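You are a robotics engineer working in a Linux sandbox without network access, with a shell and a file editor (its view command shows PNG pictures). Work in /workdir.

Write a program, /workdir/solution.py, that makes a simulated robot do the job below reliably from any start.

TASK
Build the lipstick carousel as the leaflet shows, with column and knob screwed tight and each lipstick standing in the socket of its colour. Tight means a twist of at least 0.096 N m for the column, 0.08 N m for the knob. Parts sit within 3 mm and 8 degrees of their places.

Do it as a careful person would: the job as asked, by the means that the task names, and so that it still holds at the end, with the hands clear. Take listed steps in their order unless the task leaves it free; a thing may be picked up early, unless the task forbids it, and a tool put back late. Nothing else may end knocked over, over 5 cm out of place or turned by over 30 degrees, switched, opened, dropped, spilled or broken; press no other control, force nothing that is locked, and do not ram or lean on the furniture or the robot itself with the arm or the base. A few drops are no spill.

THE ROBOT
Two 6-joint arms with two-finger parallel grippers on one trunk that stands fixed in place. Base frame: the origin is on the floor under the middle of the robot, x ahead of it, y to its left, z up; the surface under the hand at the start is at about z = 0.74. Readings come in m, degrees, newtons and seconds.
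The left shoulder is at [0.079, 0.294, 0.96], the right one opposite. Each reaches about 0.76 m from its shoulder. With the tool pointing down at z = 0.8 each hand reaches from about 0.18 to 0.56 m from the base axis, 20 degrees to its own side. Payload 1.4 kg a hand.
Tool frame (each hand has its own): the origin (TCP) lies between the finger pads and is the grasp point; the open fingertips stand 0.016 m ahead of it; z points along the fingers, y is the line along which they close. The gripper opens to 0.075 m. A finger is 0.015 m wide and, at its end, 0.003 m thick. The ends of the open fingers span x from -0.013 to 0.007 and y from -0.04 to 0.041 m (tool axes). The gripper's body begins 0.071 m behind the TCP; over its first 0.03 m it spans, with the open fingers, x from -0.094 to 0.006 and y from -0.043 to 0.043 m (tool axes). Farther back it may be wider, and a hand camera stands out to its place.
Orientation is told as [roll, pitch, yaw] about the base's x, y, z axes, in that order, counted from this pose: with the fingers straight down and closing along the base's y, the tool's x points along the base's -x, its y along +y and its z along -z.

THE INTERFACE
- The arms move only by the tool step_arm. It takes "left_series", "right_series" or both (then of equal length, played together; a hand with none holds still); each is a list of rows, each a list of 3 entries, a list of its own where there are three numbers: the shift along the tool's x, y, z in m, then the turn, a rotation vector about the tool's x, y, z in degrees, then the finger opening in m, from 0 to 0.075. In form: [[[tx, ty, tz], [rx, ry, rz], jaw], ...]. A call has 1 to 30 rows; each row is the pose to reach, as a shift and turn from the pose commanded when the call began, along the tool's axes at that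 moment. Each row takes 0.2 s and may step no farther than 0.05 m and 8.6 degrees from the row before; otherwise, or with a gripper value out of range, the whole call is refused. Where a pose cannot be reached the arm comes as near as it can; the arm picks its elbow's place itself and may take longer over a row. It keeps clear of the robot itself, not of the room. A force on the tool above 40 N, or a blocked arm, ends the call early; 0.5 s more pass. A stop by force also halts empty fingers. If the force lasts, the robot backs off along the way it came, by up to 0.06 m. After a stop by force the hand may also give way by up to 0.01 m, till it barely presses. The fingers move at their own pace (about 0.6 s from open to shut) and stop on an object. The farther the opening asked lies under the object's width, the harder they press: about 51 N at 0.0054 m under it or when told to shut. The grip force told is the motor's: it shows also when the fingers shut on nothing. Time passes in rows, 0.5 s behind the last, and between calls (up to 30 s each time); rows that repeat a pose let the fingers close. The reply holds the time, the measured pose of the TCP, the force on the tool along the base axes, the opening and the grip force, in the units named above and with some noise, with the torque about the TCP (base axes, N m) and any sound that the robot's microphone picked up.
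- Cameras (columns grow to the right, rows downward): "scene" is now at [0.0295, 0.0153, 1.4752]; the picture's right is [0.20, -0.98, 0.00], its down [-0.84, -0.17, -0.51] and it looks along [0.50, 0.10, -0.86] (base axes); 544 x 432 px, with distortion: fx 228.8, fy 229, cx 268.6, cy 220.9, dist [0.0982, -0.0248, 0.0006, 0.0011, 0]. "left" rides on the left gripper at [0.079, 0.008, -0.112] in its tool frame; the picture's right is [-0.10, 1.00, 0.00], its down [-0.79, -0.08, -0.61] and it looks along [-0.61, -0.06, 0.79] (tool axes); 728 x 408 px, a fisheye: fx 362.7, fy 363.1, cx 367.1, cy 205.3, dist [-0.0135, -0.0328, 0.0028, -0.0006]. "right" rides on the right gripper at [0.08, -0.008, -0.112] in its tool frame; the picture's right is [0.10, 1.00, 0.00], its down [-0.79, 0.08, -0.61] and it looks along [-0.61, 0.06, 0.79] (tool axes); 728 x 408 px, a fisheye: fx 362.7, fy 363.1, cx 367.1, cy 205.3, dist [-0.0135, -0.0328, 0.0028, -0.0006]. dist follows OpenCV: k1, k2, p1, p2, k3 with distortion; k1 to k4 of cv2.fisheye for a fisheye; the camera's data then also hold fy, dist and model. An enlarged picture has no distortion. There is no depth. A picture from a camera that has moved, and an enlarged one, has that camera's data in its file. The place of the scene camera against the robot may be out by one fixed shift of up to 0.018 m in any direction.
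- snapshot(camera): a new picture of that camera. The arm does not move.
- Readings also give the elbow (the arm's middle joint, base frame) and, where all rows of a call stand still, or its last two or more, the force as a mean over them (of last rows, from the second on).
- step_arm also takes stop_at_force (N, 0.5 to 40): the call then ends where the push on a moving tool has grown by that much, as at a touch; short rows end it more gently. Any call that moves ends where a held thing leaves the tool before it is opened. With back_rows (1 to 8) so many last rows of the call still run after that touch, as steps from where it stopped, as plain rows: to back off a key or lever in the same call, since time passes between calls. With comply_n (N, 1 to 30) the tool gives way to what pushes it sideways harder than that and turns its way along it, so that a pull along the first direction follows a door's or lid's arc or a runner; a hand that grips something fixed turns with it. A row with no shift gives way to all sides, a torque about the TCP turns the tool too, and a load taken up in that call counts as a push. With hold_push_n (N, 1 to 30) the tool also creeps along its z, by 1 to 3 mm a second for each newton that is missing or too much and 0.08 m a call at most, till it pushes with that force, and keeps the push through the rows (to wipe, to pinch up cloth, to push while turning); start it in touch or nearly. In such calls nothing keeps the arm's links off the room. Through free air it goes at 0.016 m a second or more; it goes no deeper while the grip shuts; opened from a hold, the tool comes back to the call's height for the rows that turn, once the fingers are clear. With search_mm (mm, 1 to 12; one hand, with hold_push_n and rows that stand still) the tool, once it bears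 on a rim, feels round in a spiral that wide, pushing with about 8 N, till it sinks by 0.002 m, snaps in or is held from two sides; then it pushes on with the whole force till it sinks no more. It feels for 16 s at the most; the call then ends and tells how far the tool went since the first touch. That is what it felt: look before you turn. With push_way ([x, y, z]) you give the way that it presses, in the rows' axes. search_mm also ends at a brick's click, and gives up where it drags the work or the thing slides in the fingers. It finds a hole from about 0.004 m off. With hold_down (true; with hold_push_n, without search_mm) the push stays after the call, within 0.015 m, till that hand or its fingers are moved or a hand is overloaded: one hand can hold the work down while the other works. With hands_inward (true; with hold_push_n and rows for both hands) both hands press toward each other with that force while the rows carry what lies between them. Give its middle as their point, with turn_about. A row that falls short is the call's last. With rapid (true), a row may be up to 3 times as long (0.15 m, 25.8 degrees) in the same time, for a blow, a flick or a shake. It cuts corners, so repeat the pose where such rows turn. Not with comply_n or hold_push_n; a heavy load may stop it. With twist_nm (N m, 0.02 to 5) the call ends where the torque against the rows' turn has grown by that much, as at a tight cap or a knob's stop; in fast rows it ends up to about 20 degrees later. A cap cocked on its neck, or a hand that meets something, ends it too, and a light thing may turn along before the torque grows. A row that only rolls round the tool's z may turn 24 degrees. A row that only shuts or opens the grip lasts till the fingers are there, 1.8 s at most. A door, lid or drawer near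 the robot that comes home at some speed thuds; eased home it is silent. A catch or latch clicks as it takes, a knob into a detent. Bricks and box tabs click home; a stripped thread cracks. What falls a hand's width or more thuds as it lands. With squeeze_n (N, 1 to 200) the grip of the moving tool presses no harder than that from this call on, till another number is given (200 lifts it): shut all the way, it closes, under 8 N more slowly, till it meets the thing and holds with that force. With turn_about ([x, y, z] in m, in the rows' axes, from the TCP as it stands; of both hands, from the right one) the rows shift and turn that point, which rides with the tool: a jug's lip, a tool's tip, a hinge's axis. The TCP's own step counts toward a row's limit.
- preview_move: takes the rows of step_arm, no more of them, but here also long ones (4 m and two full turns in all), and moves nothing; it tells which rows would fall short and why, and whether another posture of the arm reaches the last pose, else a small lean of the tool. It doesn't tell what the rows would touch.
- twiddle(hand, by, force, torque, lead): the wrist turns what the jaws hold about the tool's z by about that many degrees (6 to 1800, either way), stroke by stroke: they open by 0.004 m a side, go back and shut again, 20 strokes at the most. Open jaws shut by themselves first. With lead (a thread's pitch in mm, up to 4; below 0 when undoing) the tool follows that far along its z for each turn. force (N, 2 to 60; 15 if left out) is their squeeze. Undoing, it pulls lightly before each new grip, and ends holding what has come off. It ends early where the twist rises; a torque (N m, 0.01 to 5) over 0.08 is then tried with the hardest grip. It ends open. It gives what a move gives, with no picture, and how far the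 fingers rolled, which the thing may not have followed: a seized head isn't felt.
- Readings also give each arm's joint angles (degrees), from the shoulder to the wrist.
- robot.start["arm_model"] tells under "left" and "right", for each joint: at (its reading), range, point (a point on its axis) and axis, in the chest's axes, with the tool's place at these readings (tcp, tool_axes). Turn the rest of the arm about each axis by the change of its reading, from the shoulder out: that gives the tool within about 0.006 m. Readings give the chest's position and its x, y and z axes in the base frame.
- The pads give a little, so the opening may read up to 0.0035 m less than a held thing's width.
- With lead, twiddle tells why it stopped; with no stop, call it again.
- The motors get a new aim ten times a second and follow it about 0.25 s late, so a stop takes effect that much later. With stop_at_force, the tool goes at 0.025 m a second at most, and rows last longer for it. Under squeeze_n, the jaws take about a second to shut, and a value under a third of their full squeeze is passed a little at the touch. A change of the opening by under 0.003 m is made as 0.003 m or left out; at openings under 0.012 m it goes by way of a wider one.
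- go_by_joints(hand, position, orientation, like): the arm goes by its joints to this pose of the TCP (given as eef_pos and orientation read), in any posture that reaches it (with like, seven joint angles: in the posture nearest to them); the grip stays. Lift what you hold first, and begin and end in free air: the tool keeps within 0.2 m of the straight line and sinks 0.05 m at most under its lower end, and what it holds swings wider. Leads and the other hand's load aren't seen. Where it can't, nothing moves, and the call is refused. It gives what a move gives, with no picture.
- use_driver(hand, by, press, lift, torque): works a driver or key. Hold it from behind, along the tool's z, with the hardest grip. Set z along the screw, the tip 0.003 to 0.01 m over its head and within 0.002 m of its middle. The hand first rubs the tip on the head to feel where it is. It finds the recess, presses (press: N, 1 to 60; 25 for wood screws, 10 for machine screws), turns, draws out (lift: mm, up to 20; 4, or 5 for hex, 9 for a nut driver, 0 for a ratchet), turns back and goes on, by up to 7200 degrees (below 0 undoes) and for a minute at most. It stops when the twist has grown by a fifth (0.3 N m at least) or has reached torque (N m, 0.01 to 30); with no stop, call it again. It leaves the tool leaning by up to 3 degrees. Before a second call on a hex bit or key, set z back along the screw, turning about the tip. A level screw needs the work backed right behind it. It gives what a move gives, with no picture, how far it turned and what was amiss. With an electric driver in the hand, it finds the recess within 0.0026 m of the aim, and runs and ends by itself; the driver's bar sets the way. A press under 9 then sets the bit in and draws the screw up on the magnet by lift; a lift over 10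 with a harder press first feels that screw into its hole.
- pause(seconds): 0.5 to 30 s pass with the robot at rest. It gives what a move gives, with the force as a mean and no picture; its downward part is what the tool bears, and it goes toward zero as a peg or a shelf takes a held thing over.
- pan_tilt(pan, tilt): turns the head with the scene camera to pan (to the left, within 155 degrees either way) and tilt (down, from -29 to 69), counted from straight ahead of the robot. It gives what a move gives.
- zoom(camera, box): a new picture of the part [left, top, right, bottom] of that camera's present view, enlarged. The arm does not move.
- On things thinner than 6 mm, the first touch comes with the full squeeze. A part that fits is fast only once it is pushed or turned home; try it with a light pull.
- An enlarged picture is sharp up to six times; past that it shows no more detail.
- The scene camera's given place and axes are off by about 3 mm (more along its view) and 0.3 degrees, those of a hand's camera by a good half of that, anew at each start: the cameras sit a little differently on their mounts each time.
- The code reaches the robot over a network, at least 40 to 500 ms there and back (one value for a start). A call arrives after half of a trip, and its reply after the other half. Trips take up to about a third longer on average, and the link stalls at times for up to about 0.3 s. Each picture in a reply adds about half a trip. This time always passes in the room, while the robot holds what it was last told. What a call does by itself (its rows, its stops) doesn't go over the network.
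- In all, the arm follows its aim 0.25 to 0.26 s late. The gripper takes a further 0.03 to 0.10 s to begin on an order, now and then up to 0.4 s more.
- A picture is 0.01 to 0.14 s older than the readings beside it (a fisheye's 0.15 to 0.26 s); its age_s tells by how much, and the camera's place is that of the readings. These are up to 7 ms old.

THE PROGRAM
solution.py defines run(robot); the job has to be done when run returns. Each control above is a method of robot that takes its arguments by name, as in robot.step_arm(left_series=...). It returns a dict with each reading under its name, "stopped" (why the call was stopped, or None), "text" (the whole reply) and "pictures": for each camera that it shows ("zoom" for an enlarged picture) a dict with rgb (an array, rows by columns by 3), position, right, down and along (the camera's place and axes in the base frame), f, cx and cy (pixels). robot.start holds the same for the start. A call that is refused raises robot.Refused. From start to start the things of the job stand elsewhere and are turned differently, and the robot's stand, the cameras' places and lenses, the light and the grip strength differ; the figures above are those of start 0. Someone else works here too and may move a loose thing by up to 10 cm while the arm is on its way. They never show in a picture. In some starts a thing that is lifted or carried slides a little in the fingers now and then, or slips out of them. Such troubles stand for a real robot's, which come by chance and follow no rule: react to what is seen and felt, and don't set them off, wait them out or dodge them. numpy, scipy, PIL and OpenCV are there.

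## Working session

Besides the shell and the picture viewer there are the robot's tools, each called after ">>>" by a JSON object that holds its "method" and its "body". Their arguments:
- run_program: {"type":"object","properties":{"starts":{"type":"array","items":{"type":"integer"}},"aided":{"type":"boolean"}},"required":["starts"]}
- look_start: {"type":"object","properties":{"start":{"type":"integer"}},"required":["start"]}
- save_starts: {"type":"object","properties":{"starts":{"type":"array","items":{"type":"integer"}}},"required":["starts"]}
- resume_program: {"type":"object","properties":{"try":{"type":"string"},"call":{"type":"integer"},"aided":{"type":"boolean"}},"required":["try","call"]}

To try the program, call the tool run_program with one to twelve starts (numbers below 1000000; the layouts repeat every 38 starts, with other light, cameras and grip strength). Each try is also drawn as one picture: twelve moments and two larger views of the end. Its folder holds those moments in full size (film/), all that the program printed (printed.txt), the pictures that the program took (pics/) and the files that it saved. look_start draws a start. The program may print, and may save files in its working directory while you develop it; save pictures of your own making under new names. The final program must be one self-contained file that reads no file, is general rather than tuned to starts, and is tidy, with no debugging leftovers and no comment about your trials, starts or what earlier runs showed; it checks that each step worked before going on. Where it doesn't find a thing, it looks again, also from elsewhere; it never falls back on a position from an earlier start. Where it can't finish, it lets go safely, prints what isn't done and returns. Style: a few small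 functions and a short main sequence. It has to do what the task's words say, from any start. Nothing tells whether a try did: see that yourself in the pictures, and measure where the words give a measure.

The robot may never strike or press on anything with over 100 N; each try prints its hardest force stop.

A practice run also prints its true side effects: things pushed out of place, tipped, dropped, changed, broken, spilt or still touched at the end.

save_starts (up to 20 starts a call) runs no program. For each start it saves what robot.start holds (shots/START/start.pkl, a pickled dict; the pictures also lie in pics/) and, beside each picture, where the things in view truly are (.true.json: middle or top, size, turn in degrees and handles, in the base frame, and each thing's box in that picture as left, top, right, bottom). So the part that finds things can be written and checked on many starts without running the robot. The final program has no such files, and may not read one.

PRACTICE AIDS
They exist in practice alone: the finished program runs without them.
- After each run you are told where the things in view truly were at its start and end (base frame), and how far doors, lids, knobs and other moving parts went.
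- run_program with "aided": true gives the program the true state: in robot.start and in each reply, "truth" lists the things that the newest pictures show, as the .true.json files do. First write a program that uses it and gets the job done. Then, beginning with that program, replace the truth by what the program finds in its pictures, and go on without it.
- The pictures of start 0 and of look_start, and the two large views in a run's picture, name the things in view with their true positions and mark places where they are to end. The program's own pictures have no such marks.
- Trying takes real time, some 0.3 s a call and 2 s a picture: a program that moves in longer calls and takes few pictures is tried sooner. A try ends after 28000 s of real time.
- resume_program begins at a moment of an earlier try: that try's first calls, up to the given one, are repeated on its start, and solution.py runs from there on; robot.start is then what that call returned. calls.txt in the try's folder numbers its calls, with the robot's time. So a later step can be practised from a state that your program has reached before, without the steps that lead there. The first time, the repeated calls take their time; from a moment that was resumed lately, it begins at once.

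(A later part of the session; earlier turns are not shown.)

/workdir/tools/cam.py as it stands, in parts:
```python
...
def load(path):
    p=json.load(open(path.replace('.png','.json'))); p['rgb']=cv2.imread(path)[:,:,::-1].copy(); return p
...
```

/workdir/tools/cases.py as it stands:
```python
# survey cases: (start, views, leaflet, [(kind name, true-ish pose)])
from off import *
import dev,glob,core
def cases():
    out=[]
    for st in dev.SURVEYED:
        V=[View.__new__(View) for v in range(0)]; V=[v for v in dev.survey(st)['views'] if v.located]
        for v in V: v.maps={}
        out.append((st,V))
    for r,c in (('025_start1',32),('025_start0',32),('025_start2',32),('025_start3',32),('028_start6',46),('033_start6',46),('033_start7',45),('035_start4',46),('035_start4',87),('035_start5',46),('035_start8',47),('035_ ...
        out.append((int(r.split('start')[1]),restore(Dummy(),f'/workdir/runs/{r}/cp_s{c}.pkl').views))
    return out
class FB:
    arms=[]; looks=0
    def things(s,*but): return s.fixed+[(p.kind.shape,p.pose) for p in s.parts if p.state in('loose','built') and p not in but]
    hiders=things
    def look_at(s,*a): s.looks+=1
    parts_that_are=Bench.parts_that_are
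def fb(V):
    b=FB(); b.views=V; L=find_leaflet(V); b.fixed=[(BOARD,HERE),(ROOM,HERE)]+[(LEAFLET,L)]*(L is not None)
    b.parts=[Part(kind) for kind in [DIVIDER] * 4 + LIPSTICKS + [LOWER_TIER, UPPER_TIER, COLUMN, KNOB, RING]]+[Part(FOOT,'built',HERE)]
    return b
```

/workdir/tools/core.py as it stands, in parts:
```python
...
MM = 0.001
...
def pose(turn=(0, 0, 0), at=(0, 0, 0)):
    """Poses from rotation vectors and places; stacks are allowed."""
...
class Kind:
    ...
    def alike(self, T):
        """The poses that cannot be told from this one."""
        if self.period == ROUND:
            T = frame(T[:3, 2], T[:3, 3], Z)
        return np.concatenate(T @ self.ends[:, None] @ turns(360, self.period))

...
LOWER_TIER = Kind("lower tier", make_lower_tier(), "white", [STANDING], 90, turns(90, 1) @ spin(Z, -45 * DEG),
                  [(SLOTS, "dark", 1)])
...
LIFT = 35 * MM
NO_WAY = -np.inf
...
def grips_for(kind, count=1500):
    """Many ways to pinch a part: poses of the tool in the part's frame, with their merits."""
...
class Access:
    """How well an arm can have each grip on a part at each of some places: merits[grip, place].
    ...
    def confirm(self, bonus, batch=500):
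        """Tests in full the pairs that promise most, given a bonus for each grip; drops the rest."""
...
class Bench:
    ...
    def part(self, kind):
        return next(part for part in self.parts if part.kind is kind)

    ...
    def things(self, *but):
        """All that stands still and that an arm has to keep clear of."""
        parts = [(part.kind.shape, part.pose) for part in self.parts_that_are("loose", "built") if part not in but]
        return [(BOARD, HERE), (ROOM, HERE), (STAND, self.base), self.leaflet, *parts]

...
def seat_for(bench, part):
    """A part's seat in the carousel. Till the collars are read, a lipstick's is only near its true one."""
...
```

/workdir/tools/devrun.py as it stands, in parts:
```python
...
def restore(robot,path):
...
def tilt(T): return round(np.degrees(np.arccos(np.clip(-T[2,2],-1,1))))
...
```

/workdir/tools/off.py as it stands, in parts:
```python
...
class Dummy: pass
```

```bash
cd /workdir; cat tools/devrun.py; cat tools/plansim.py; cat tools/layouts.py; ls runs/041_start83 | head -40; cut -c1-200 runs/041_start83/log.txt | head -80
```

```text
# ---- development harness
import pickle, time, os, sys, traceback, json
np.set_printoptions(linewidth=200,suppress=True,precision=2)
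LOG=open('log.txt','w')
def log(*a): print(*a,file=LOG,flush=True)
class Spy:
    def __init__(s,r): s.r=r; s.start=r.start; s.Refused=r.Refused; s.n=0; s.hist=[]; s.clock=0; s.pics=0; s.last=None
    def __getattr__(s,n):
        f=getattr(s.r,n)
        def g(**kw):
            r=f(**kw); s.n+=1; s.clock=r.get('clock',s.clock); s.last=r
            if n in('snapshot','zoom'): s.seen=r.get('truth'); s.pics+=1; s.hist.append(s.seen)
            if r.get('stopped'): log('   stopped',s.n,r['stopped'][11:].replace('the torque grew by the amount asked','torque')[:70].split(';')[0])
            if 'out of reach' in r.get('text','') and n=='step_arm': log('   SHORT',s.n,r['text'][r['text'].index('out of reach')+12:][:200].replace(', approached as far as the arm can: ','').split('\n')[0])
            return r
        return g
KINDS={k.name:k for k in [FOOT,RING,LOWER_TIER,UPPER_TIER,DIVIDER,COLUMN,KNOB]+LIPSTICKS}
class Pk(pickle.Pickler):
    def persistent_id(s,o):
        if isinstance(o,Kind): return o.name
        if isinstance(o,Spy): return 'robot'
        if o is LEAFLET: return 'LEAFLET'
        if o is UNKNOWN_LEAFLET: return 'UNKNOWN_LEAFLET'
def checkpoint(bench,name,views=0):
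    v=bench.views; bench.views=[dict(vars(w),maps={},arm=bench.arms.index(w.arm),rgb=cv2.imencode('.png',w.rgb)[1],masked=cv2.imencode('.png',w.masked)[1]) for w in v[len(v)-min(views,len(v)):]]
    st=dict(vars(bench),seen=getattr(bench.robot,'seen',None)); st['arms']=[dict(vars(a),calibration=vars(a.calibration),part=a.part and bench.parts.index(a.part),reply=None,fellow=None) for a in bench.arms]; st['parts']=[vars(p) for p in bench.parts]; st['n']=bench.robot.n
    with open(f'cp_{name}.pkl','wb') as f: Pk(f).dump(st)
    bench.views=v
def restore(robot,path):
    class U(pickle.Unpickler):
        def persistent_load(s,i): return robot if i=='robot' else KINDS.get(i) or globals()[i]
    st=U(open(path,'rb')).load(); b=Bench.__new__(Bench); robot.n=st.pop('n')
    def mk(c,d): o=c.__new__(c); o.__dict__.update(d); return o
    st['parts']=[mk(Part,{'new':False,'alarms':0,'misses':0}|d) for d in st['parts']]
    st['arms']=[mk(Arm,dict({'lag':np.zeros(6)}|d,calibration=mk(Calibration,d['calibration']),part=None if d['part'] is None else st['parts'][d['part']])) for d in st['arms']]
    if len(st['parts'])<15: st['parts'].append(Part(FOOT,'built',np.eye(4)))
    st['views']=[mk(View,dict(d,arm=st['arms'][d['arm']],rgb=cv2.imdecode(d['rgb'],-1),masked=cv2.imdecode(d['masked'],-1))) for d in st['views']]
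    robot.seen=st.pop('seen',None); st.setdefault('sockets',{}); b.__dict__.update(st); b.stand_at(b.base); return b
def true_board(robot):
    o=[o for o in robot.start['truth'] if o['name']=='carousel foot'][0]
    return shift(*o['centre'][:2],.752)@spin(Z,(o['yaw']+90)*DEG)
def vs_truth(bench,kind,T):
    """estimate minus truth (mm), tilt est/true"""
    c=(T@kind.middle)[:3,3]; L=[o for o in (getattr(bench.robot,'seen',None) or []) if o['name'] in kind.name]
    if not L: return None
    Bi=inv(bench.TB); o=min(L,key=lambda o:norm(carry(Bi,o['centre'])-c))
    return ((c-carry(Bi,o['centre']))/MM).round(1).tolist(),round(float(np.degrees(np.arccos(np.clip(T[2,2],-1,1)))),1),o['tilt']
def keep(view,name): checkpoint(B,f'v{name}',1)
U=np.repeat([1/DEG,1/MM],3)
def r1(v,n=1): return str(np.round(v,n).tolist()).replace(' ','')
def tr(robot,*names): return ' '.join(f"{o['name'][-6:]}{r1(carry(inv(B.TB),o['centre'])/MM,0)}y{o['yaw']:.0f}t{o['tilt']}" for o in getattr(robot,'seen',None) or [] if any(n in o['name'] for n in names))
def tilt(T): return round(np.degrees(np.arccos(np.clip(-T[2,2],-1,1))))
B=None
def hook(name,before=None,after=None):
    f=globals()[name]
    @functools.wraps(f)
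    def g(*a,**k):
        c=before and before(*a,**k)
        try: r=f(*a,**k)
        except Trouble as e:
            if not getattr(e,'told',0): e.told=1; log(f' !! {name} call {B.robot.n}: {e}')
            raise
        after and after(r,c,*a,**k); return r
    globals()[name]=g
def trace(bench):
    global B; B=bench; R=bench.robot
    if 'truth' in R.start and not hasattr(bench,'TB'): bench.TB=true_board(R)
    F=lambda f:f'{f.share:.2f}/{f.total}'
    force=lambda a:r1(R.last[a.side+'_force'],0)
    def begin(b,step,*p):
        checkpoint(b,str(R.n)); log(f'## {b.step} {step.__name__} {p and p[0].kind.name} call {R.n} t {R.clock:.0f}')
    hook('insist',begin)
    hook('advance',lambda b,p:checkpoint(b,str(R.n)),lambda r,c,b,p:r or log('   no way for',p.kind.name))
    hook('move_aside',lambda b,p:log('   aside',p.kind.name))
    hook('hand_over',lambda b,p,s:log('   hand over',p.kind.name))
    hook('find_lost',lambda b:[p for p in b.parts if p.state=='lost'],lambda r,c,b:c and log(f' found call {R.n}',[(p.kind.name[:6],p.state[0],p.pose is not None and r1(p.middle/MM,0),p.pose is not None and 180-tilt(p.pose),int(p.flat)) for p in c]))
    hook('take',lambda b,p,m,*x:log(f' take {p.kind.name} {m.arm.side} call {R.n} merit {m.merit:.1f} w {m.grip["width"]/MM:.0f} at {r1(m.grip["tool"][:3,3]/MM,0)} tilts {tilt(m.start@m.grip["tool"])} {tilt(m.goal@m.grip["tool"])} from {r1(m.start[:3,3]/MM,0)} to {r1(m.goal[:3,3]/MM,0)} {180-tilt(m.goal)}'))
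    hook('pinch',None,lambda r,c,arm,s:abs(arm.width-arm.span+.001)>.0012 and log(f'   pinch {arm.width/MM:.1f}'))
    last={}
    loc=lambda v:''.join(w.arm.side[0] if w.located else w.arm.side[0].upper() for w in v)
    hook('see_grip',lambda b,a,v:(a.held,checkpoint(b,f'v{R.n}',len(v))),lambda f,c,b,a,v:log(f'   grip {R.n}',r1(gap(c[0],a.held)*U),F(last[a.part.kind]),loc(v),vs_truth(B,a.part.kind,a.held) or ''))
    hook('track',None,lambda f,c,k,*a:last.update({k:f}))
    dabs=[]
    hook('touch_down',None,lambda r,c,a,t,d:dabs.append(round(r/MM,1)))
    hook('feel_in',lambda a,*x:(dabs.clear(),a.grip),lambda r,c,a,m,d,w:log('   dabs',r1(dabs),r1(gap(a.tool@inv(c[1]),a.held)[3:]/MM)))
    tw=[]
    hook('turn',None,lambda r,c,a,w,s,p:(tw.append(round(r,2)),s>15 and (log(f'   twists {tw} squeeze {s}'),tw.clear())))
    hook('see_part',lambda b,p,v,*a:(p.pose,checkpoint(b,f'v{R.n}',len(v))),lambda r,c,b,p,v,*a:log(f'   part {R.n}',r1(gap(c[0],p.pose)*U),f'{r:.2f}',loc(v),vs_truth(B,p.kind,p.pose) or ''))
    def fc(r,c,b,v):
        p=max(c,key=lambda p:p.middle[2]); d=gap(c[p],p.pose)*U
        if last[p.kind].total and(not r or norm(d)>1.5 or last[p.kind].share<.55): log('   carousel',r,r1(d[2:5]),F(last[p.kind]),r1(p.pose[:2,3]/MM),tr(R,'foot'))
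    hook('follow_carousel',lambda b,v:{p:p.pose for p in b.parts if p.state=='built' and p.kind in(FOOT,LOWER_TIER,UPPER_TIER)},fc)
    for n in('slip_in','tip_in'): hook(n,None,lambda r,c,a,g,d:r or log('   enter',r,r1(gap(HERE,inv(g)@a.held)*U),force(a)))
    hook('let_go',lambda a:a.part and log('   let go',r1(gap(a.part.pose,a.held)*U),force(a)))
    hook('best_stroke',None,lambda r,c,b,p:log(f' stroke {r[0].side} {7.5*(len(r[2])-1)} deg at {r1(r[2][0][:3,3]/MM,0)} tilt {tilt(r[2][0])}'))
    hook('screw',lambda b,p:log('   before',tr(R,p.kind.name)),lambda r,c,b,p:log('   screwed',tr(R,'foot','column','knob','tier')))
    hook('read_collars',None,lambda r,c,b:log('   sockets',{k.colour:int(norm(SOCKETS*MM-v,axis=1).argmin()) for k,v in b.sockets.items()}))
    hook('search',lambda b,s,*x:checkpoint(b,f's{R.n}',24))
    told=set(); look=Bench.look; pic=Arm.picture
    def look2(b,arm):
        was=[p for p in b.parts if p.state=='loose']; v=look(b,arm)
        for p in was:
            if p.state=='lost': log(f' !! call {R.n} gone: {p.kind.name}',vs_truth(b,p.kind,p.pose)); keep(v,R.n)
        if all(p.pose is not None for p in b.parts):
            for o in getattr(R,'seen',None) or []:
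                c=carry(inv(b.TB),o['centre']); L=[(next((a.held for a in b.arms if a.part is p),p.pose)@p.kind.middle)[:3,3] for p in b.parts if o['name'] in p.kind.name]
                key=(o['name'],*np.round(c/(6*MM)))
                if L and min(norm(c-m) for m in L)>4*MM and key not in told: told.add(key); log(f'   TRUTH call {R.n} {o["name"]} at {r1(c/MM,0)} t{o["tilt"]} off {min(norm(c-m) for m in L)/MM:.0f}')
        return v
    def pic2(a):
        n,T=R.n,a.tool; v=pic(a)
        if R.n>n+2: log(f'   creep call {n}',R.n-n-1,r1(gap(T,a.tool)*U))
        return v
    Bench.look=look2; Arm.picture=pic2
    for n in('put','set_down','build_in','free_hands','best_detour','check'): hook(n)
def verdict(b):
    if not b.robot.seen: return ''
    L=max(b.robot.hist[-4:],key=len); Bi=inv(b.TB); by=lambda n:[(carry(Bi,o['centre'])/MM,o) for o in L if o['name']==n]
    col=by('column')[0][0]; bad=[]
    for n,r,z,k in(('lower tier',0,39,1),('upper tier',0,118,1),('column',0,99,1),('knob',0,145,1),('divider',46,59,4),('lipstick',42,147,5)):
        if len(by(n))!=k: bad.append(f'{len(by(n))} {n}')
        for c,o in by(n):
            if abs(norm((c-col)[:2])-r)>2 or abs(c[2]-z)>1.2 or o['tilt']>(6 if n=='divider' else 3): bad.append(f"{n} {r1(c-col*[1,1,0],0)} t{o['tilt']}")
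    return f"{bad or 'OK'} foot {r1(col[:2],0)}"
def carry_on(bench,skip=0,stop=99):
    trace(bench); steps=[(globals()[s.__name__],*p) for s,*p in steps_for(bench)]
    try:
        if not skip and not hasattr(bench,'placed'): bench.find_own_place(); bench.placed=1
        for k,s in enumerate(steps):
            if skip<=k<stop: bench.step=k; insist(bench,*s)
        log('## DONE',bench.robot.n,bench.robot.clock); print('done',verdict(bench))
    except Trouble as e: print('trouble',bench.step,e)
    except Exception: log(traceback.format_exc()); print('CRASH',traceback.format_exc()[-300:])
    checkpoint(bench,'end')
    with contextlib.suppress(Trouble):
        free_hands(bench)
        for arm in bench.arms: bench.park(arm)
def start_number(robot):
    import glob
    for f in glob.glob('/workdir/shots/*/start.pkl'):
        s=pickle.load(open(f,'rb'))
        if norm(np.subtract(s['left_eef_pos'],robot.start['left_eef_pos']))+norm(np.subtract(s['right_eef_pos'],robot.start['right_eef_pos']))<.002: return int(f.split('/')[-2])
def inject(bench,slips=(),slide=0.0,moved=(),seed=0):
    """slips, moved: lists of (word, nth take of such a part)"""
    rng=np.random.default_rng(seed); R=bench.robot; count=collections.Counter(); state={'slip':0,'follow':0}
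    tk,fo,pl=take,Arm.follow,Arm.play
    def take2(b,part,move,*x):
        word=part.kind.name.split()[-1] if 'tier' not in part.kind.name else part.kind.name.split()[0]; count[word]+=word!='lipstick' or b.step>9; key=(word,count[word])
        if key in moved:
            for _ in range(200):
                d=rng.uniform(.03,.1)*circle(36)[rng.integers(36)]; T=nudge(move.start,np.r_[0,0,rng.normal(0,.3),d])
                if room_for(part.kind.skin,shift(z=.002)@T,b.things(part))>.0015 and move.arm.reach((T@move.grip['tool']@BACK)[None])>0 and move.arm.room((T@move.grip['tool']@BACK)[None],b.things(part),gripper_balls(.04))>.01:
                    log(' INJECT moved',r1(d/MM,0)); move=move._replace(start=T); break
        tk(b,part,move,*x); a=move.arm
        if key in slips: state['slip']=1
        elif rng.uniform()<slide:
            tw=np.r_[a.tool[:3,1]*rng.choice([-1,1])*rng.uniform(5,11)*DEG,0,0,0]; d=Z-(Z@a.tool[:3,1])*a.tool[:3,1]; tw[3:]=unit(d)*rng.uniform(3,7)*MM
            held=nudge(a.tool,tw)@inv(a.grip); a.grip=inv(held)@a.tool; log(' INJECT slide',r1(tw*U))
    def follow2(a,route):
        state['follow']=1
        try: fo(a,route)
        finally: state['follow']=0
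    def play2(a,aims):
        if a.part and state['slip'] and state['follow']:
            state['slip']=0; pl(a,aims[:rng.integers(1,len(aims)+1)]); log(f' INJECT slip call {R.n} at',r1(a.held[:3,3]/MM,0))
            a.jaws(a.width+8*MM,rest=1); a.jaws(0,rest=1); raise Trouble('injected slip')
        pl(a,aims)
    globals()['take']=take2; Arm.follow=follow2; Arm.play=play2
# planning-level simulation: ideal arms, no pictures.  plansim.py layout[:baselayout] ...
import sys,os,pickle,time
sys.path.insert(0,'/workdir/tools')
exec(open('/workdir/tools/core.py').read())
R0=np.diag([-1.,1,-1])
LAY=pickle.load(open('/workdir/view/layouts.pkl','rb'))
KINDS={k.name:k for k in [FOOT,RING,LOWER_TIER,UPPER_TIER,DIVIDER,COLUMN,KNOB]+LIPSTICKS}
def r1(v,n=0): return str(np.round(v,n).tolist()).replace(' ','').replace('.0','')
def tilt(T): return round(np.degrees(np.arccos(np.clip(-T[2,2],-1,1))))
class Mock:
    class Refused(Exception): pass
    def __init__(s):
        s.start=pickle.load(open('/workdir/shots/0/start.pkl','rb')); s.T={}; s.w={'left':.075,'right':.075}; s.t=0
        for h in s.w:
            T=pose(at=s.start[h+'_eef_pos']); T[:3,:3]=Rotation.from_euler('xyz',s.start[h+'_orientation'],degrees=True).as_matrix()@R0; s.T[h]=T
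    def step_arm(s,**kw):
        for h,a in zip(s.T,s.b.arms):
            rows=kw.get(h+'_series')
            if rows: s.T[h]=s.T[h]@pose(np.radians(rows[-1][1]),rows[-1][0]); s.w[h]=rows[-1][2] or a.span-.001; s.t+=0.2*len(rows)+0.8
        r=dict(stopped=None,clock=s.t,text='')
        for h,T in s.T.items():
            r[h+'_eef_pos']=T[:3,3].tolist(); r[h+'_orientation']=Rotation.from_matrix(T[:3,:3]@R0).as_euler('xyz',degrees=True).tolist(); r[h+'_gripper_width']=s.w[h]; r[h+'_torque']=[0,0,0]
        return r
def look(b,arm):
    v=type('V',(),dict(place=arm.tool@arm.mount,located=True,arm=arm)); b.views=b.views[-23:]+[v]; return v
Bench.look=look; Calibration.PLAY=1e-6
def see_part(b,p,*a): p.state='loose'; return 1
def see_grip(*a): pass
def follow_carousel(*a): return True
def find_lost(b):
    for p in b.parts_that_are('lost'): p.state='loose'
def read_collars(b): b.sockets=dict(zip(LIPSTICKS,RANDOM.permutation(SOCKETS)*MM))
def wind_down(arm,part,way,rows): part.pose=shift(z=TIGHT[part.kind]-part.pose[2,3])@part.pose
def turn(arm,way,*a): arm.settle(way[0],1.5*MM); return 1
class Fit0(Fit):
    def __init__(s,shape,guess,*a,**k): s.pose=guess; s.share=0
Fit=Fit0
OUT=[]
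def wrap(name,before=None,after=None):
    f=globals()[name]
    @functools.wraps(f)
    def g(*a):
        before and before(*a)
        try: r=f(*a)
        except Trouble as e:
            if not getattr(e,'told',0): e.told=1; OUT.append(f'!!{name}:{e}')
            raise
        after and after(r,*a); return r
    globals()[name]=g
wrap('take',lambda b,p,m,*x:OUT.append(f'{p.kind.name[:3]}{m.arm.side[0].upper()}{m.merit:.1f}'))
wrap('advance',None,lambda r,b,p:r or OUT.append(f'NOWAY({p.kind.name} {r1(p.middle/MM)})'))
wrap('move_aside',None,lambda r,b,p:OUT.append('<aside' if r else f'NOASIDE({p.kind.name} {r1(p.middle/MM)})'))
for n in('put','screw','build_in','check','free_hands'): wrap(n)
def make(st,base=None):
    m=Mock(); b=m.b=Bench(m); B,leaf,parts=LAY[st]
    for a in b.arms: a.follow([a.q,HOME])
    b.stand_at(LAY[st if base is None else base][0]); b.leaflet=(LEAFLET,leaf)
    for a in b.arms: a.calibration=Calibration(a.shoulder)
    for p,(n,T,flat) in zip(b.parts,parts): p.state,p.pose,p.flat,p.new='loose',T.copy(),flat,True
    return b
def play(b,first=0,stop=99):
    try:
        for s in steps_for(b)[first:stop]:
            for k in range(3):
                try: free_hands(b); find_lost(b); s[0](b,*s[1:]); break
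                except Trouble:
                    if k==2: raise
        return 'OK'
    except Trouble as e: return f'FAIL {e}'
if __name__=='__main__':
  for a in sys.argv[1:]:
    t=time.process_time(); OUT.clear(); b=make(*map(int,a.split(':'))); r=play(b)
    print(a,r,f'cpu {time.process_time()-t:.0f}',' '.join(o for o in OUT if not(o[3:4] in 'LR' and o[4:5] in '-0' and float(o[4:])>-2.5)),'| takes',sum(o[3:4] in 'LR' and o[4:5] in '-0' for o in OUT),flush=True)
# gathers layouts (board pose, leaflet, part poses) from surveys into view/layouts.pkl
from cases import *
import cam,glob
P='/workdir/view/layouts.pkl'; out=pickle.load(open(P,'rb')) if os.path.exists(P) else {}
for d in sorted(glob.glob('/workdir/runs/0[3-9]*')):
    st=int(d.split('start')[1])%38
    for f in sorted(glob.glob(d+'/cp_[0-9]*.pkl'),key=lambda f:int(f.split('cp_')[1][:-4]))[:4]:
        if st in out: break
        b=restore(Dummy(),f)
        if all(p.state=='loose' for p in b.parts[:-1]): out[st]=(b.base,b.leaflet[1],[(p.kind.name,p.pose,p.flat) for p in b.parts[:-1]])
for st in dev.SURVEYED+[1]:
    if st in out: continue
    V=[v for v in dev.survey(st)['views'] if v.located] if st!=1 else restore(Dummy(),'/workdir/runs/025_start1/cp_s32.pkl').views
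    for v in V: v.maps={}
    b=fb(V); search(b,TABLE_SPACE,True)
    for p in b.parts_that_are('lost'):
        f=best_fit(b,p,Hull(V,*TABLE_SPACE,b.things())); p.pose,p.flat=f.pose,f.flat; print(st,p.kind.name,f.share,r1(p.middle/MM,0))
    out[st]=(inv(cam.board(st)),b.fixed[2][1],[(p.kind.name,p.pose,p.flat) for p in b.parts[:-1]])
pickle.dump(out,open(P,'wb')); print(sorted(out))
for st in sorted(out):
    L=out[st][1]; print(st,r1(inv(out[st][0])[:2,3],2),'leaf',r1(L[:2,3]/MM,0),round(np.degrees(np.arctan2(-L[0,1],L[1,1]))))
calls.txt
cp_15.pkl
cp_180.pkl
cp_205.pkl
cp_end.pkl
cp_s114.pkl
cp_s143.pkl
cp_s172.pkl
cp_s46.pkl
cp_s81.pkl
cp_v183.pkl
cp_v190.pkl
cp_v205.pkl
film
film.png
log.txt
pics
printed.txt
solution.py
## 0 build_in bearing ring call 15 t 38
   creep call 32 2 [0.1,-0.1,-0.0,0.7,0.3,0.8]
   creep call 36 2 [-0.0,0.1,-0.0,-0.1,0.0,-0.5]
   creep call 43 2 [-0.1,0.3,-0.1,-1.2,-0.4,-1.8]
 !! search call 50: there is no outlook on that place
   creep call 64 2 [-0.0,0.1,-0.0,-0.3,-0.1,-0.4]
   creep call 71 2 [-0.2,0.1,-0.0,-0.6,-0.2,-1.1]
   creep call 78 2 [0.0,0.3,0.0,-0.7,-0.7,-1.9]
   creep call 82 2 [0.1,-0.3,-0.0,1.6,0.6,1.9]
 !! search call 85: there is no outlook on that place
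 !! search call 114: there is no outlook on that place
 !! search call 143: there is no outlook on that place
 found call 180 [('upper ', 'l', '[115.0,-317.0,10.0]', 9, 0)]
 take bearing ring right call 180 merit -0.8 w 48 at [1.0,0.0,19.0] tilts 13 13 from [-27.0,128.0,1.0] to [0.0,0.0,16.0] 0
   TRUTH call 183 lower tier at [-1.0,344.0,15.0] t0 off 4
   TRUTH call 183 column at [-101.0,-135.0,12.0] t91 off 6
   part 183 [0.0,-0.0,0.0,-0.0,-0.0,-0.0] 0.88 r ([-0.4, -0.8, 0.5], 0.0, 0)
   grip 190 [-0.5,-1.0,0.0,0.7,-0.5,-1.1] 0.71/87 r ([-0.8, -0.6, -0.5], 0.5, 1)
   dabs [6.8] [-0.1,0.5,-0.0]
   let go [0.1,0.1,-0.0,-0.1,-0.5,0.1] [-1.0,-1.0,1.0]
   part 205 [-0.0,0.4,0.0,0.4,0.5,0.3] 0.80 rr ([-0.3, -0.3, 0.2], 0.4, 0)
## 1 build_in lower tier call 205 t 605
   no way for lower tier
 !! build_in call 205: the lower tier is out of reach
   no way for lower tier
 !! build_in call 205: the lower tier is out of reach
   no way for lower tier
 !! build_in call 205: the lower tier is out of reach
   no way for lower tier
 !! build_in call 205: the lower tier is out of reach
   no way for lower tier
 !! build_in call 205: the lower tier is out of reach
   no way for lower tier
 !! build_in call 205: the lower tier is out of reach
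   no way for lower tier
 !! build_in call 205: the lower tier is out of reach
   no way for lower tier
 !! build_in call 205: the lower tier is out of reach
   no way for lower tier
 !! build_in call 205: the lower tier is out of reach
   no way for lower tier
 !! build_in call 205: the lower tier is out of reach
```

```bash
cd /workdir; for s in $(ls shots | sort -n); do python - <<EOF
import json,glob
f=glob.glob('shots/$s/pics/*scene*.true.json')
if f:
    t=json.load(open(f[0]))['things']
    d={x['name']:x for x in t} if isinstance(t,list) else t
    out=[]
    for k in d:
        if 'foot' in k or 'lower' in k or 'board' in k: out.append((k,d[k].get('middle') or d[k].get('top'),d[k].get('turn')))
    print($s,out)
EOF
done 2>&1 | cut -c1-260
```

```text
0 [('lower tier', None, None), ('carousel foot', None, None), ('carousel board', None, None)]
1 [('lower tier', None, None), ('carousel foot', None, None), ('carousel board', None, None)]
2 [('lower tier', None, None), ('carousel foot', None, None), ('carousel board', None, None)]
3 [('lower tier', None, None), ('carousel foot', None, None), ('carousel board', None, None)]
4 [('lower tier', None, None), ('carousel foot', None, None), ('carousel board', None, None)]
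5 [('lower tier', None, None), ('carousel foot', None, None), ('carousel board', None, None)]
6 [('lower tier', None, None), ('carousel foot', None, None), ('carousel board', None, None)]
7 [('lower tier', None, None), ('carousel foot', None, None), ('carousel board', None, None)]
8 [('lower tier', None, None), ('carousel foot', None, None), ('carousel board', None, None)]
9 [('lower tier', None, None), ('carousel foot', None, None), ('carousel board', None, None)]
10 [('lower tier', None, None), ('carousel foot', None, None), ('carousel board', None, None)]
11 [('lower tier', None, None), ('carousel foot', None, None)]
12 [('lower tier', None, None), ('carousel foot', None, None), ('carousel board', None, None)]
13 [('lower tier', None, None), ('carousel foot', None, None), ('carousel board', None, None)]
14 [('lower tier', None, None), ('carousel foot', None, None), ('carousel board', None, None)]
15 [('lower tier', None, None), ('carousel foot', None, None), ('carousel board', None, None)]
16 [('lower tier', None, None), ('carousel foot', None, None), ('carousel board', None, None)]
17 [('lower tier', None, None), ('carousel foot', None, None), ('carousel board', None, None)]
18 [('lower tier', None, None), ('carousel foot', None, None), ('carousel board', None, None)]
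19 [('lower tier', None, None), ('carousel foot', None, None), ('carousel board', None, None)]
38 [('lower tier', None, None), ('carousel foot', None, None), ('carousel board', None, None)]
39 [('lower tier', None, None), ('carousel foot', None, None), ('carousel board', None, None)]
40 [('lower tier', None, None), ('carousel foot', None, None), ('carousel board', None, None)]
41 [('lower tier', None, None), ('carousel foot', None, None), ('carousel board', None, None)]
42 [('lower tier', None, None), ('carousel foot', None, None), ('carousel board', None, None)]
43 [('lower tier', None, None), ('carousel foot', None, None), ('carousel board', None, None)]
```

```bash
cd /workdir; for s in $(ls shots | sort -n); do python - <<EOF
import json,glob
f=glob.glob('shots/$s/pics/*scene*.true.json')
if f:
    t=json.load(open(f[0]))['things']
    d={x['name']:x for x in t} if isinstance(t,list) else t
    out=[]
    for k in d:
        if 'foot' in k or 'lower' in k or 'upper' in k: out.append((k[:14],d[k].get('centre')[:2],d[k].get('yaw')))
    print($s,out)
EOF
done 2>&1 | cut -c1-260; tail -8 runs/041_start83/log.txt; tail -8 runs/041_start82/log.txt; cat runs/041_start82/printed.txt | tail; grep -n "lower" runs/033_start7/log.txt | head
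```

```text
0 [('lower tier', [0.428, 0.431], -25.0), ('upper tier', [0.515, -0.241], 117.0), ('carousel foot', [0.43, 0.09], -90.0)]
1 [('lower tier', [0.538, 0.354], 13.0), ('upper tier', [0.541, -0.288], 119.0), ('carousel foot', [0.48, 0.04], -90.0)]
2 [('lower tier', [0.345, 0.36], 58.0), ('upper tier', [0.489, -0.28], -44.0), ('carousel foot', [0.38, 0.04], -90.0)]
3 [('lower tier', [0.43, 0.462], 106.0), ('upper tier', [0.413, -0.179], -54.0), ('carousel foot', [0.38, 0.14], -90.0)]
4 [('lower tier', [0.45, 0.357], -171.0), ('upper tier', [0.589, -0.264], -88.0), ('carousel foot', [0.48, 0.04], -90.0)]
5 [('lower tier', [0.411, 0.305], 5.0), ('upper tier', [0.34, -0.352], 146.0), ('carousel foot', [0.38, -0.01], -90.0)]
6 [('lower tier', [0.396, 0.291], -81.0), ('upper tier', [0.448, -0.24], -87.0), ('carousel foot', [0.48, 0.04], -90.0)]
7 [('lower tier', [0.681, 0.074], -24.0), ('upper tier', [0.296, -0.476], -22.0), ('carousel foot', [0.438, -0.17], -135.0)]
8 [('lower tier', [0.411, 0.403], -64.0), ('upper tier', [0.374, -0.258], -161.0), ('carousel foot', [0.38, 0.09], -90.0)]
9 [('lower tier', [0.437, 0.416], 48.0), ('upper tier', [0.388, -0.215], -72.0), ('carousel foot', [0.48, 0.09], -90.0)]
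10 [('lower tier', [0.436, 0.461], 48.0), ('upper tier', [0.484, -0.207], 110.0), ('carousel foot', [0.43, 0.14], -90.0)]
11 [('lower tier', [0.509, 0.423], -37.0), ('upper tier', [0.574, -0.257], 91.0), ('carousel foot', [0.53, 0.09], -90.0)]
12 [('lower tier', [0.419, 0.405], -153.0), ('upper tier', [0.353, -0.231], -42.0), ('carousel foot', [0.43, 0.09], -90.0)]
13 [('lower tier', [0.322, 0.431], -12.0), ('upper tier', [0.307, -0.238], 83.0), ('carousel foot', [0.38, 0.09], -90.0)]
14 [('lower tier', [0.382, 0.4], -56.0), ('upper tier', [0.377, -0.187], 88.0), ('carousel foot', [0.43, 0.09], -90.0)]
15 [('lower tier', [0.443, 0.352], 106.0), ('upper tier', [0.572, -0.29], -167.0), ('carousel foot', [0.48, -0.01], -90.0)]
16 [('lower tier', [0.517, 0.482], 81.0), ('upper tier', [0.516, -0.138], -94.0), ('carousel foot', [0.48, 0.14], -90.0)]
17 [('lower tier', [0.399, 0.381], -60.0), ('upper tier', [0.259, -0.249], -43.0), ('carousel foot', [0.38, 0.04], -90.0)]
18 [('lower tier', [0.363, 0.294], -143.0), ('upper tier', [0.3, -0.331], 94.0), ('carousel foot', [0.38, -0.01], -90.0)]
19 [('lower tier', [0.341, 0.397], 51.0), ('upper tier', [0.397, -0.26], 84.0), ('carousel foot', [0.38, 0.09], -90.0)]
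38 [('lower tier', [0.428, 0.431], -25.0), ('upper tier', [0.515, -0.241], 117.0), ('carousel foot', [0.43, 0.09], -90.0)]
39 [('lower tier', [0.538, 0.354], 13.0), ('upper tier', [0.541, -0.288], 119.0), ('carousel foot', [0.48, 0.04], -90.0)]
40 [('lower tier', [0.345, 0.36], 58.0), ('upper tier', [0.489, -0.28], -44.0), ('carousel foot', [0.38, 0.04], -90.0)]
41 [('lower tier', [0.43, 0.462], 106.0), ('upper tier', [0.413, -0.179], -54.0), ('carousel foot', [0.38, 0.14], -90.0)]
42 [('lower tier', [0.45, 0.357], -171.0), ('upper tier', [0.589, -0.264], -88.0), ('carousel foot', [0.48, 0.04], -90.0)]
43 [('lower tier', [0.411, 0.305], 5.0), ('upper tier', [0.34, -0.352], 146.0), ('carousel foot', [0.38, -0.01], -90.0)]
   no way for lower tier
 !! build_in call 205: the lower tier is out of reach
   no way for lower tier
 !! build_in call 205: the lower tier is out of reach
   no way for lower tier
 !! build_in call 205: the lower tier is out of reach
   no way for lower tier
 !! build_in call 205: the lower tier is out of reach
  File "solution.py", line 2511, in carry_on
    trace(bench); steps=[(globals()[s.__name__],*p) for s,*p in steps_for(bench)]
    ~~~~~^^^^^^^
  File "solution.py", line 2452, in trace
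    if 'truth' in R.start and not hasattr(bench,'TB'): bench.TB=true_board(R)
                                                                ~~~~~~~~~~^^^
  File "solution.py", line 2425, in true_board
    o=[o for o in robot.start['truth'] if o['name']=='carousel foot'][0]
      ~~~~~~~~~~~~~~~~~~~~~~~~~~~~~~~~~~~~~~~~~~~~~~~~~~~~~~~~~~~~~~~^^^
IndexError: list index out of range
4: found call 55 [('divide', 'l', '[48.0,89.0,30.0]', 0, 1), ('divide', 'l', '[48.0,119.0,30.0]', 0, 1), ('divide', 'l', '[49.0,148.0,30.0]', 0, 1), ('divide', 'l', '[48.0,178.0,30.0]', 0, 1), ('red li', 'l', '[-14.0,-191.0,37.0]', 0, 1), ('orange', 'l', '[-136.0,144.0,-3.0]', 90, 1), ('pink l', 'l', '[-5.0,-298.0,37.0]', 0, 1), ('purple', 'l', '[-42.0,-101.0,36.0]', 0, 1), ('brown ', 'l', '[-152.0,-187.0,-2.0]', 90, 1), ('lower ', 'l', '[-1.0,343.0,15.0]', 0, 1), ('upper ', 'l', '[115.0,-316.0,10.0]', 10, 0), ('column', 'l', '[-101.0,-136.0,13.0]', 92, 0), ('knob', 'l', '[96.0,-57.0,14.0]', 0, 1), ('bearin', 'l', '[-27.0,128.0,4.0]', 0, 1)]
13:## 2 build_in lower tier call 88 t 220
14: take lower tier left call 88 merit -1.4 w 28 at [-2.0,-9.0,33.0] tilts 49 49 from [-1.0,343.0,0.0] to [0.0,0.0,24.0] 0
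15:   TRUTH call 92 lower tier at [11.0,286.0,15.0] t0 off 59
18: take lower tier right call 92 merit -0.7 w 28 at [-4.0,-4.0,26.0] tilts 48 49 from [12.0,286.0,-1.0] to [0.0,0.0,24.0] 0
```

View /workdir/runs/041_start83/film.png

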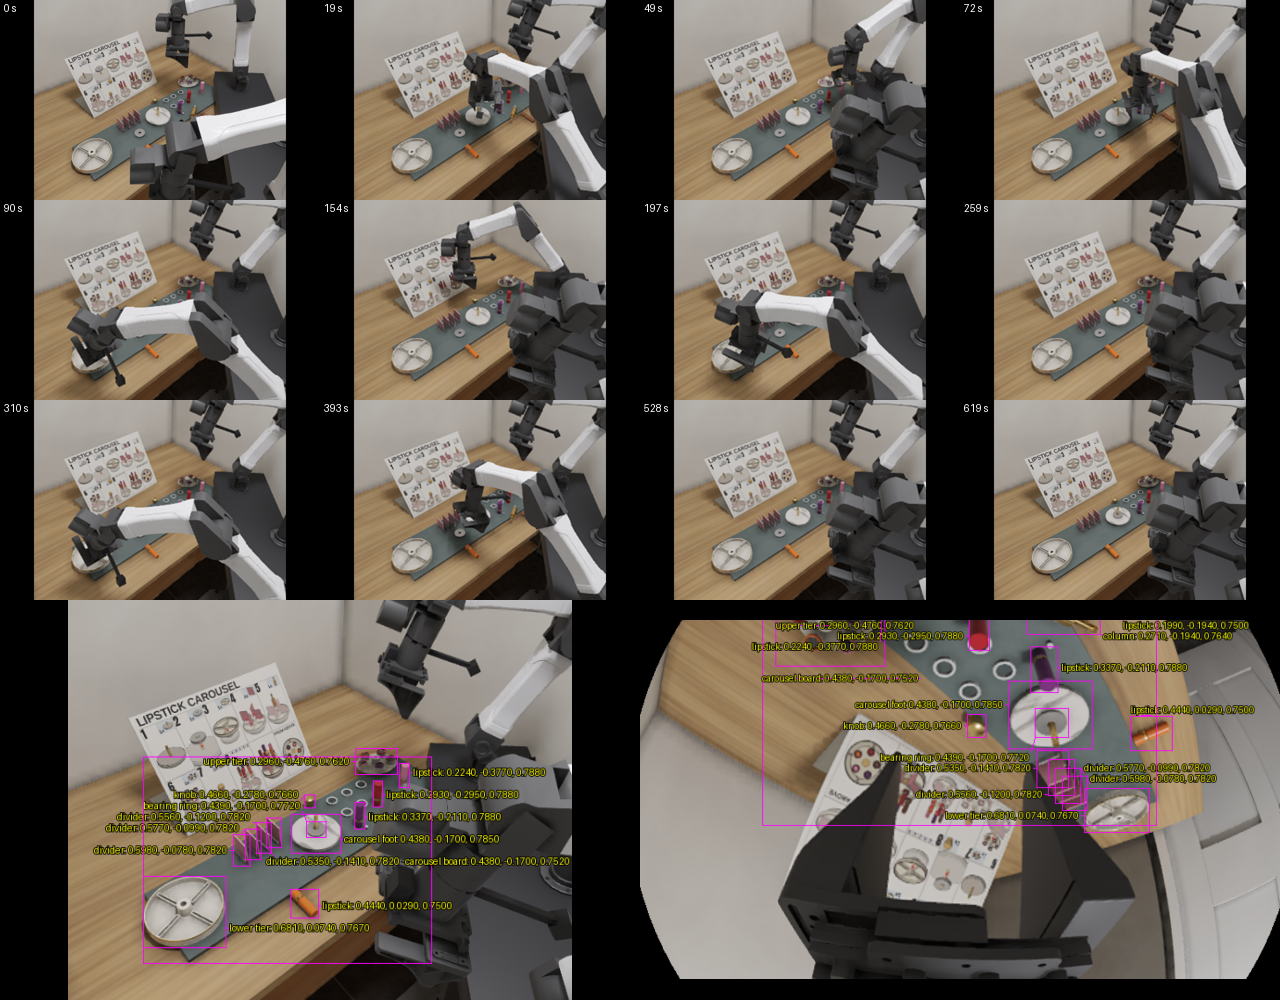

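```bash
cd /workdir; export PYTHONPATH=$PYTHONPATH:/workdir/tools OMP_NUM_THREADS=1; cat tools/off.py; cat > tools/t_83.py <<'EOF'
from off import *
b=restore(Dummy(),'/workdir/runs/041_start83/cp_205.pkl')
p=b.part(LOWER_TIER); seat=seat_for(b,p)
print(p.pose[:3,3]/MM, len(seat.places), [ (a.shoulder[:3,3]/MM).round() for a in b.arms])
g=grips_for(p.kind); print(len(g))
st=p.kind.alike(p.pose); print(len(st))
for dense in ((),(9000,)):
    g=grips_for(p.kind,*dense)
    for a in b.arms:
        A=Access(a,g,st,b.things(p),LIFT); n0=(A.merits>NO_WAY).sum(); A.confirm(g['merit'],4000)
        P=Access(a,g,seat.places,b.things(p),seat.rise); n1=(P.merits>NO_WAY).sum()
        ok=A.merits.max(1)>NO_WAY
        print(dense,a.side,'take',n0,(A.merits>NO_WAY).sum(),'put',n1,'both',(P.merits[ok]>NO_WAY).sum(), [tilt(T) for T in g['tool'][ok][:30]])
EOF
python tools/t_83.py; cat src/25_parts.py
```

```text
# offline access to checkpoints
import os,sys
sys.path.insert(0,'/workdir/tools')
from core import *
os.makedirs('/tmp/w',exist_ok=True); os.chdir('/tmp/w')
exec(open('/workdir/tools/devrun.py').read())
class Dummy: pass
[  0.65 341.18  29.96] 20 [array([-597.,   57.,  209.]), array([-172., -366.,  209.])]
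504
4
() left take 0 0 put 559 both 0 []
() right take 0 0 put 4803 both 0 []
(9000,) left take 0 0 put 3856 both 0 []
(9000,) right take 0 0 put 30182 both 0 []
# ---------------------------------------------------------------- the kit, in millimetres

TABLE = -12 * MM
HOLDERS = [(66, -108), (66, -160), (66, -212), (8, -108), (8, -160)]
PEGS = [(-62, -108), (-62, -190)]
RACK = [(48, 88), (48, 118), (48, 148), (48, 178)]


def make_board():
    """The board with its holders, pegs and rack, and the rim of the foot where that belongs."""
    s = Shape().box((-99.3, -389.3, -12), (99.3, 389.3, 0))
    for sign in (-1, 1):
        for level, way in ((-1, Z), (-9, -Z)):
            s.flank((sign * 98.6, -385, level), (sign * 98.6, 385, level), 1, "board", [sign * X, way])
            s.flank((-95, sign * 388.5, level), (95, sign * 388.5, level), 1, "board", [sign * Y, way])
    s.rim(59.8, 14, "bright", outline=1).rim(60.1, 13.7, "bright", outline=-1)
    for at in HOLDERS:
        s.tube(14.8, 0, 7.5, 10.8, at).rim(14.8, 7.8, "bright", at).rim(-10.75, 7.9, "bright", at)
    for at in PEGS:
        s.tube(4.5, 0, 8, at=at).rim(4.5, 8.3, "bright", at)
    for x, y in RACK:
        for sign in (-1, 1):
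            s.box((x - 20, y + sign * 2, 0), (x + 20, y + sign * 5, 12))
    return s


def beyond_board(x, y):
    return np.maximum(np.abs(x) - 0.1, np.abs(y) - 0.39)


BOARD = make_board()
ROOM = (Shape().box((-235, -600, -200), (600, 600, -12)).box((-900, -800, -200), (800, -585, 900))
        .box((-900, 565, -200), (800, 800, 900)).box((570, -800, -200), (800, 800, 900)))
STAND = (Shape().box((-80, -422, 795), (167, 422, 860)).tube(35, 850, 1600, at=(-35, 0))
         .tube(45, 850, 975, at=(60, 300)).tube(45, 850, 975, at=(60, -300)))


def make_foot():
    s = Shape().tube(59.8, 0, 13.7).tube(5, 12, 66)
    return s.rim(59.8, 14, "bright", outline=1).rim(60.1, 13.7, "bright", outline=-1)


def make_ring():
    s = Shape().tube(23.9, 0, 7.7, 5.8).rim(-5.6, 7.7, "bright").rim(23.9, 0.2, "any", outline=-1)
    return s.rim(23.9, 7.7, "any", outline=1).rim(23.9, 7.7, "bright", outline=-1)


def make_lower_tier():
    s = Shape().tube(77.5, 0, 5, 5.6).tube(77, 0, 19.6, 74.8).tube(13.8, 0, 29.3, 5.6)
    s.rim(77.2, 19.9, "bright").rim(-74.3, 19.9, "bright").rim(78.1, 2, "bright", outline=-1)
    s.rim(13.9, 29.4, "bright").rim(-5.4, 29.5, "bright")
    for way in circle(4):
        for side in np.outer((-1, 1), np.cross(Z, way)):
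            s.box(17.5 * way + 2 * side, 74 * way + 4.8 * side + 14.6 * Z)
            for off, out in ((1.85, -side), (5, side)):
                s.line(22 * way + off * side + 14.9 * Z, 68 * way + off * side + 14.9 * Z, out, "bright")
    return s


SOCKETS = 42 * circle(5)[:, :2]


def make_upper_tier():
    s = Shape().tube(57.8, 0, 4.5, 5.6).tube(12.3, 0, 23.5, 5.6)
    s.rim(58, 4.7, "bright", outline=1).rim(58, 3.5, "bright", outline=-1)
    s.rim(12.4, 23.6, "any").rim(-5.4, 23.6, "bright")
    for at in SOCKETS:
        s.tube(13.4, 0, 21.3, 10.8, at)
        for side, level in ((1, 21.6), (-1, 19.5)):
            s.rim(13.7, level, "vivid", at, side).rim(-10.2, level, "vivid", at, side)
    return s


def make_divider():
    s = Shape().box((-25, -1.5, 0), (25, 1.5, 60))
    for y in (-1.5, 1.5):
        for sign in (-1, 1):
            s.line((-22, y, 30 + sign * 30), (22, y, 30 + sign * 30), sign * Z + Y * y, "any")
            s.line((sign * 25, y, 3), (sign * 25, y, 57), sign * X + Y * y, "any")
    for x, z in grid([-25, 25], [0, 60]):
        s.line((x, -1, z), (x, 1, z), unit(np.array([x, 0, z - 30])), "rose")
    return s


def make_column():
    s = Shape().bar(12.4, 0, 50, "gold").rim(-5.3, 0, "any")
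    return s.tube(5, 0, 86).flank((0, 0, 53), (0, 0, 84), 4.9, "gold").rim(4.8, 85.5, "gold", outline=1)


def make_knob():
    s = Shape().tube(13.3, 11.5, 24.2).tube(6, 0, 27).tube(9.6, 0, 16).dome(13.7, 23.2, 27.4, "gold")
    s.flank((0, 0, 13), (0, 0, 23), 13.6, "gold").flank((0, 0, 1), (0, 0, 7), 9.8, "gold")
    s.rim(13.7, 11.7, "gold", outline=-1).rim(13.8, 24.8, "any", outline=-1)
    return s.rim(10, 0, "any").rim(-5.45, 0, "any")


def make_lipstick(colour):
    s = Shape().tube(9.7, 0, 72).rim(9.8, 0.5, colour, outline=-1).rim(9.3, 71, colour, outline=1)
    s.flank((0, 0, 2), (0, 0, 18), 9.7, colour).flank((0, 0, 29), (0, 0, 70), 9.55, colour)
    return s.band(10, 19.8, 26.5, colour)


def make_leaflet():
    """The sheet, from the middle of its lower edge, with the wedge that it lies on."""
    s = Shape().box((-8, -211, -200), (297, 211, 0)).line((0, -205, 0), (0, 205, 0), -X, "white")
    for sign in (-1, 1):
        s.line((5, sign * 210, 0), (290, sign * 210, 0), sign * Y, "white")
    return s


LEAFLET = make_leaflet()
SLOPE = shift(z=-6 * MM) @ spin(Y, -60 * DEG)
```

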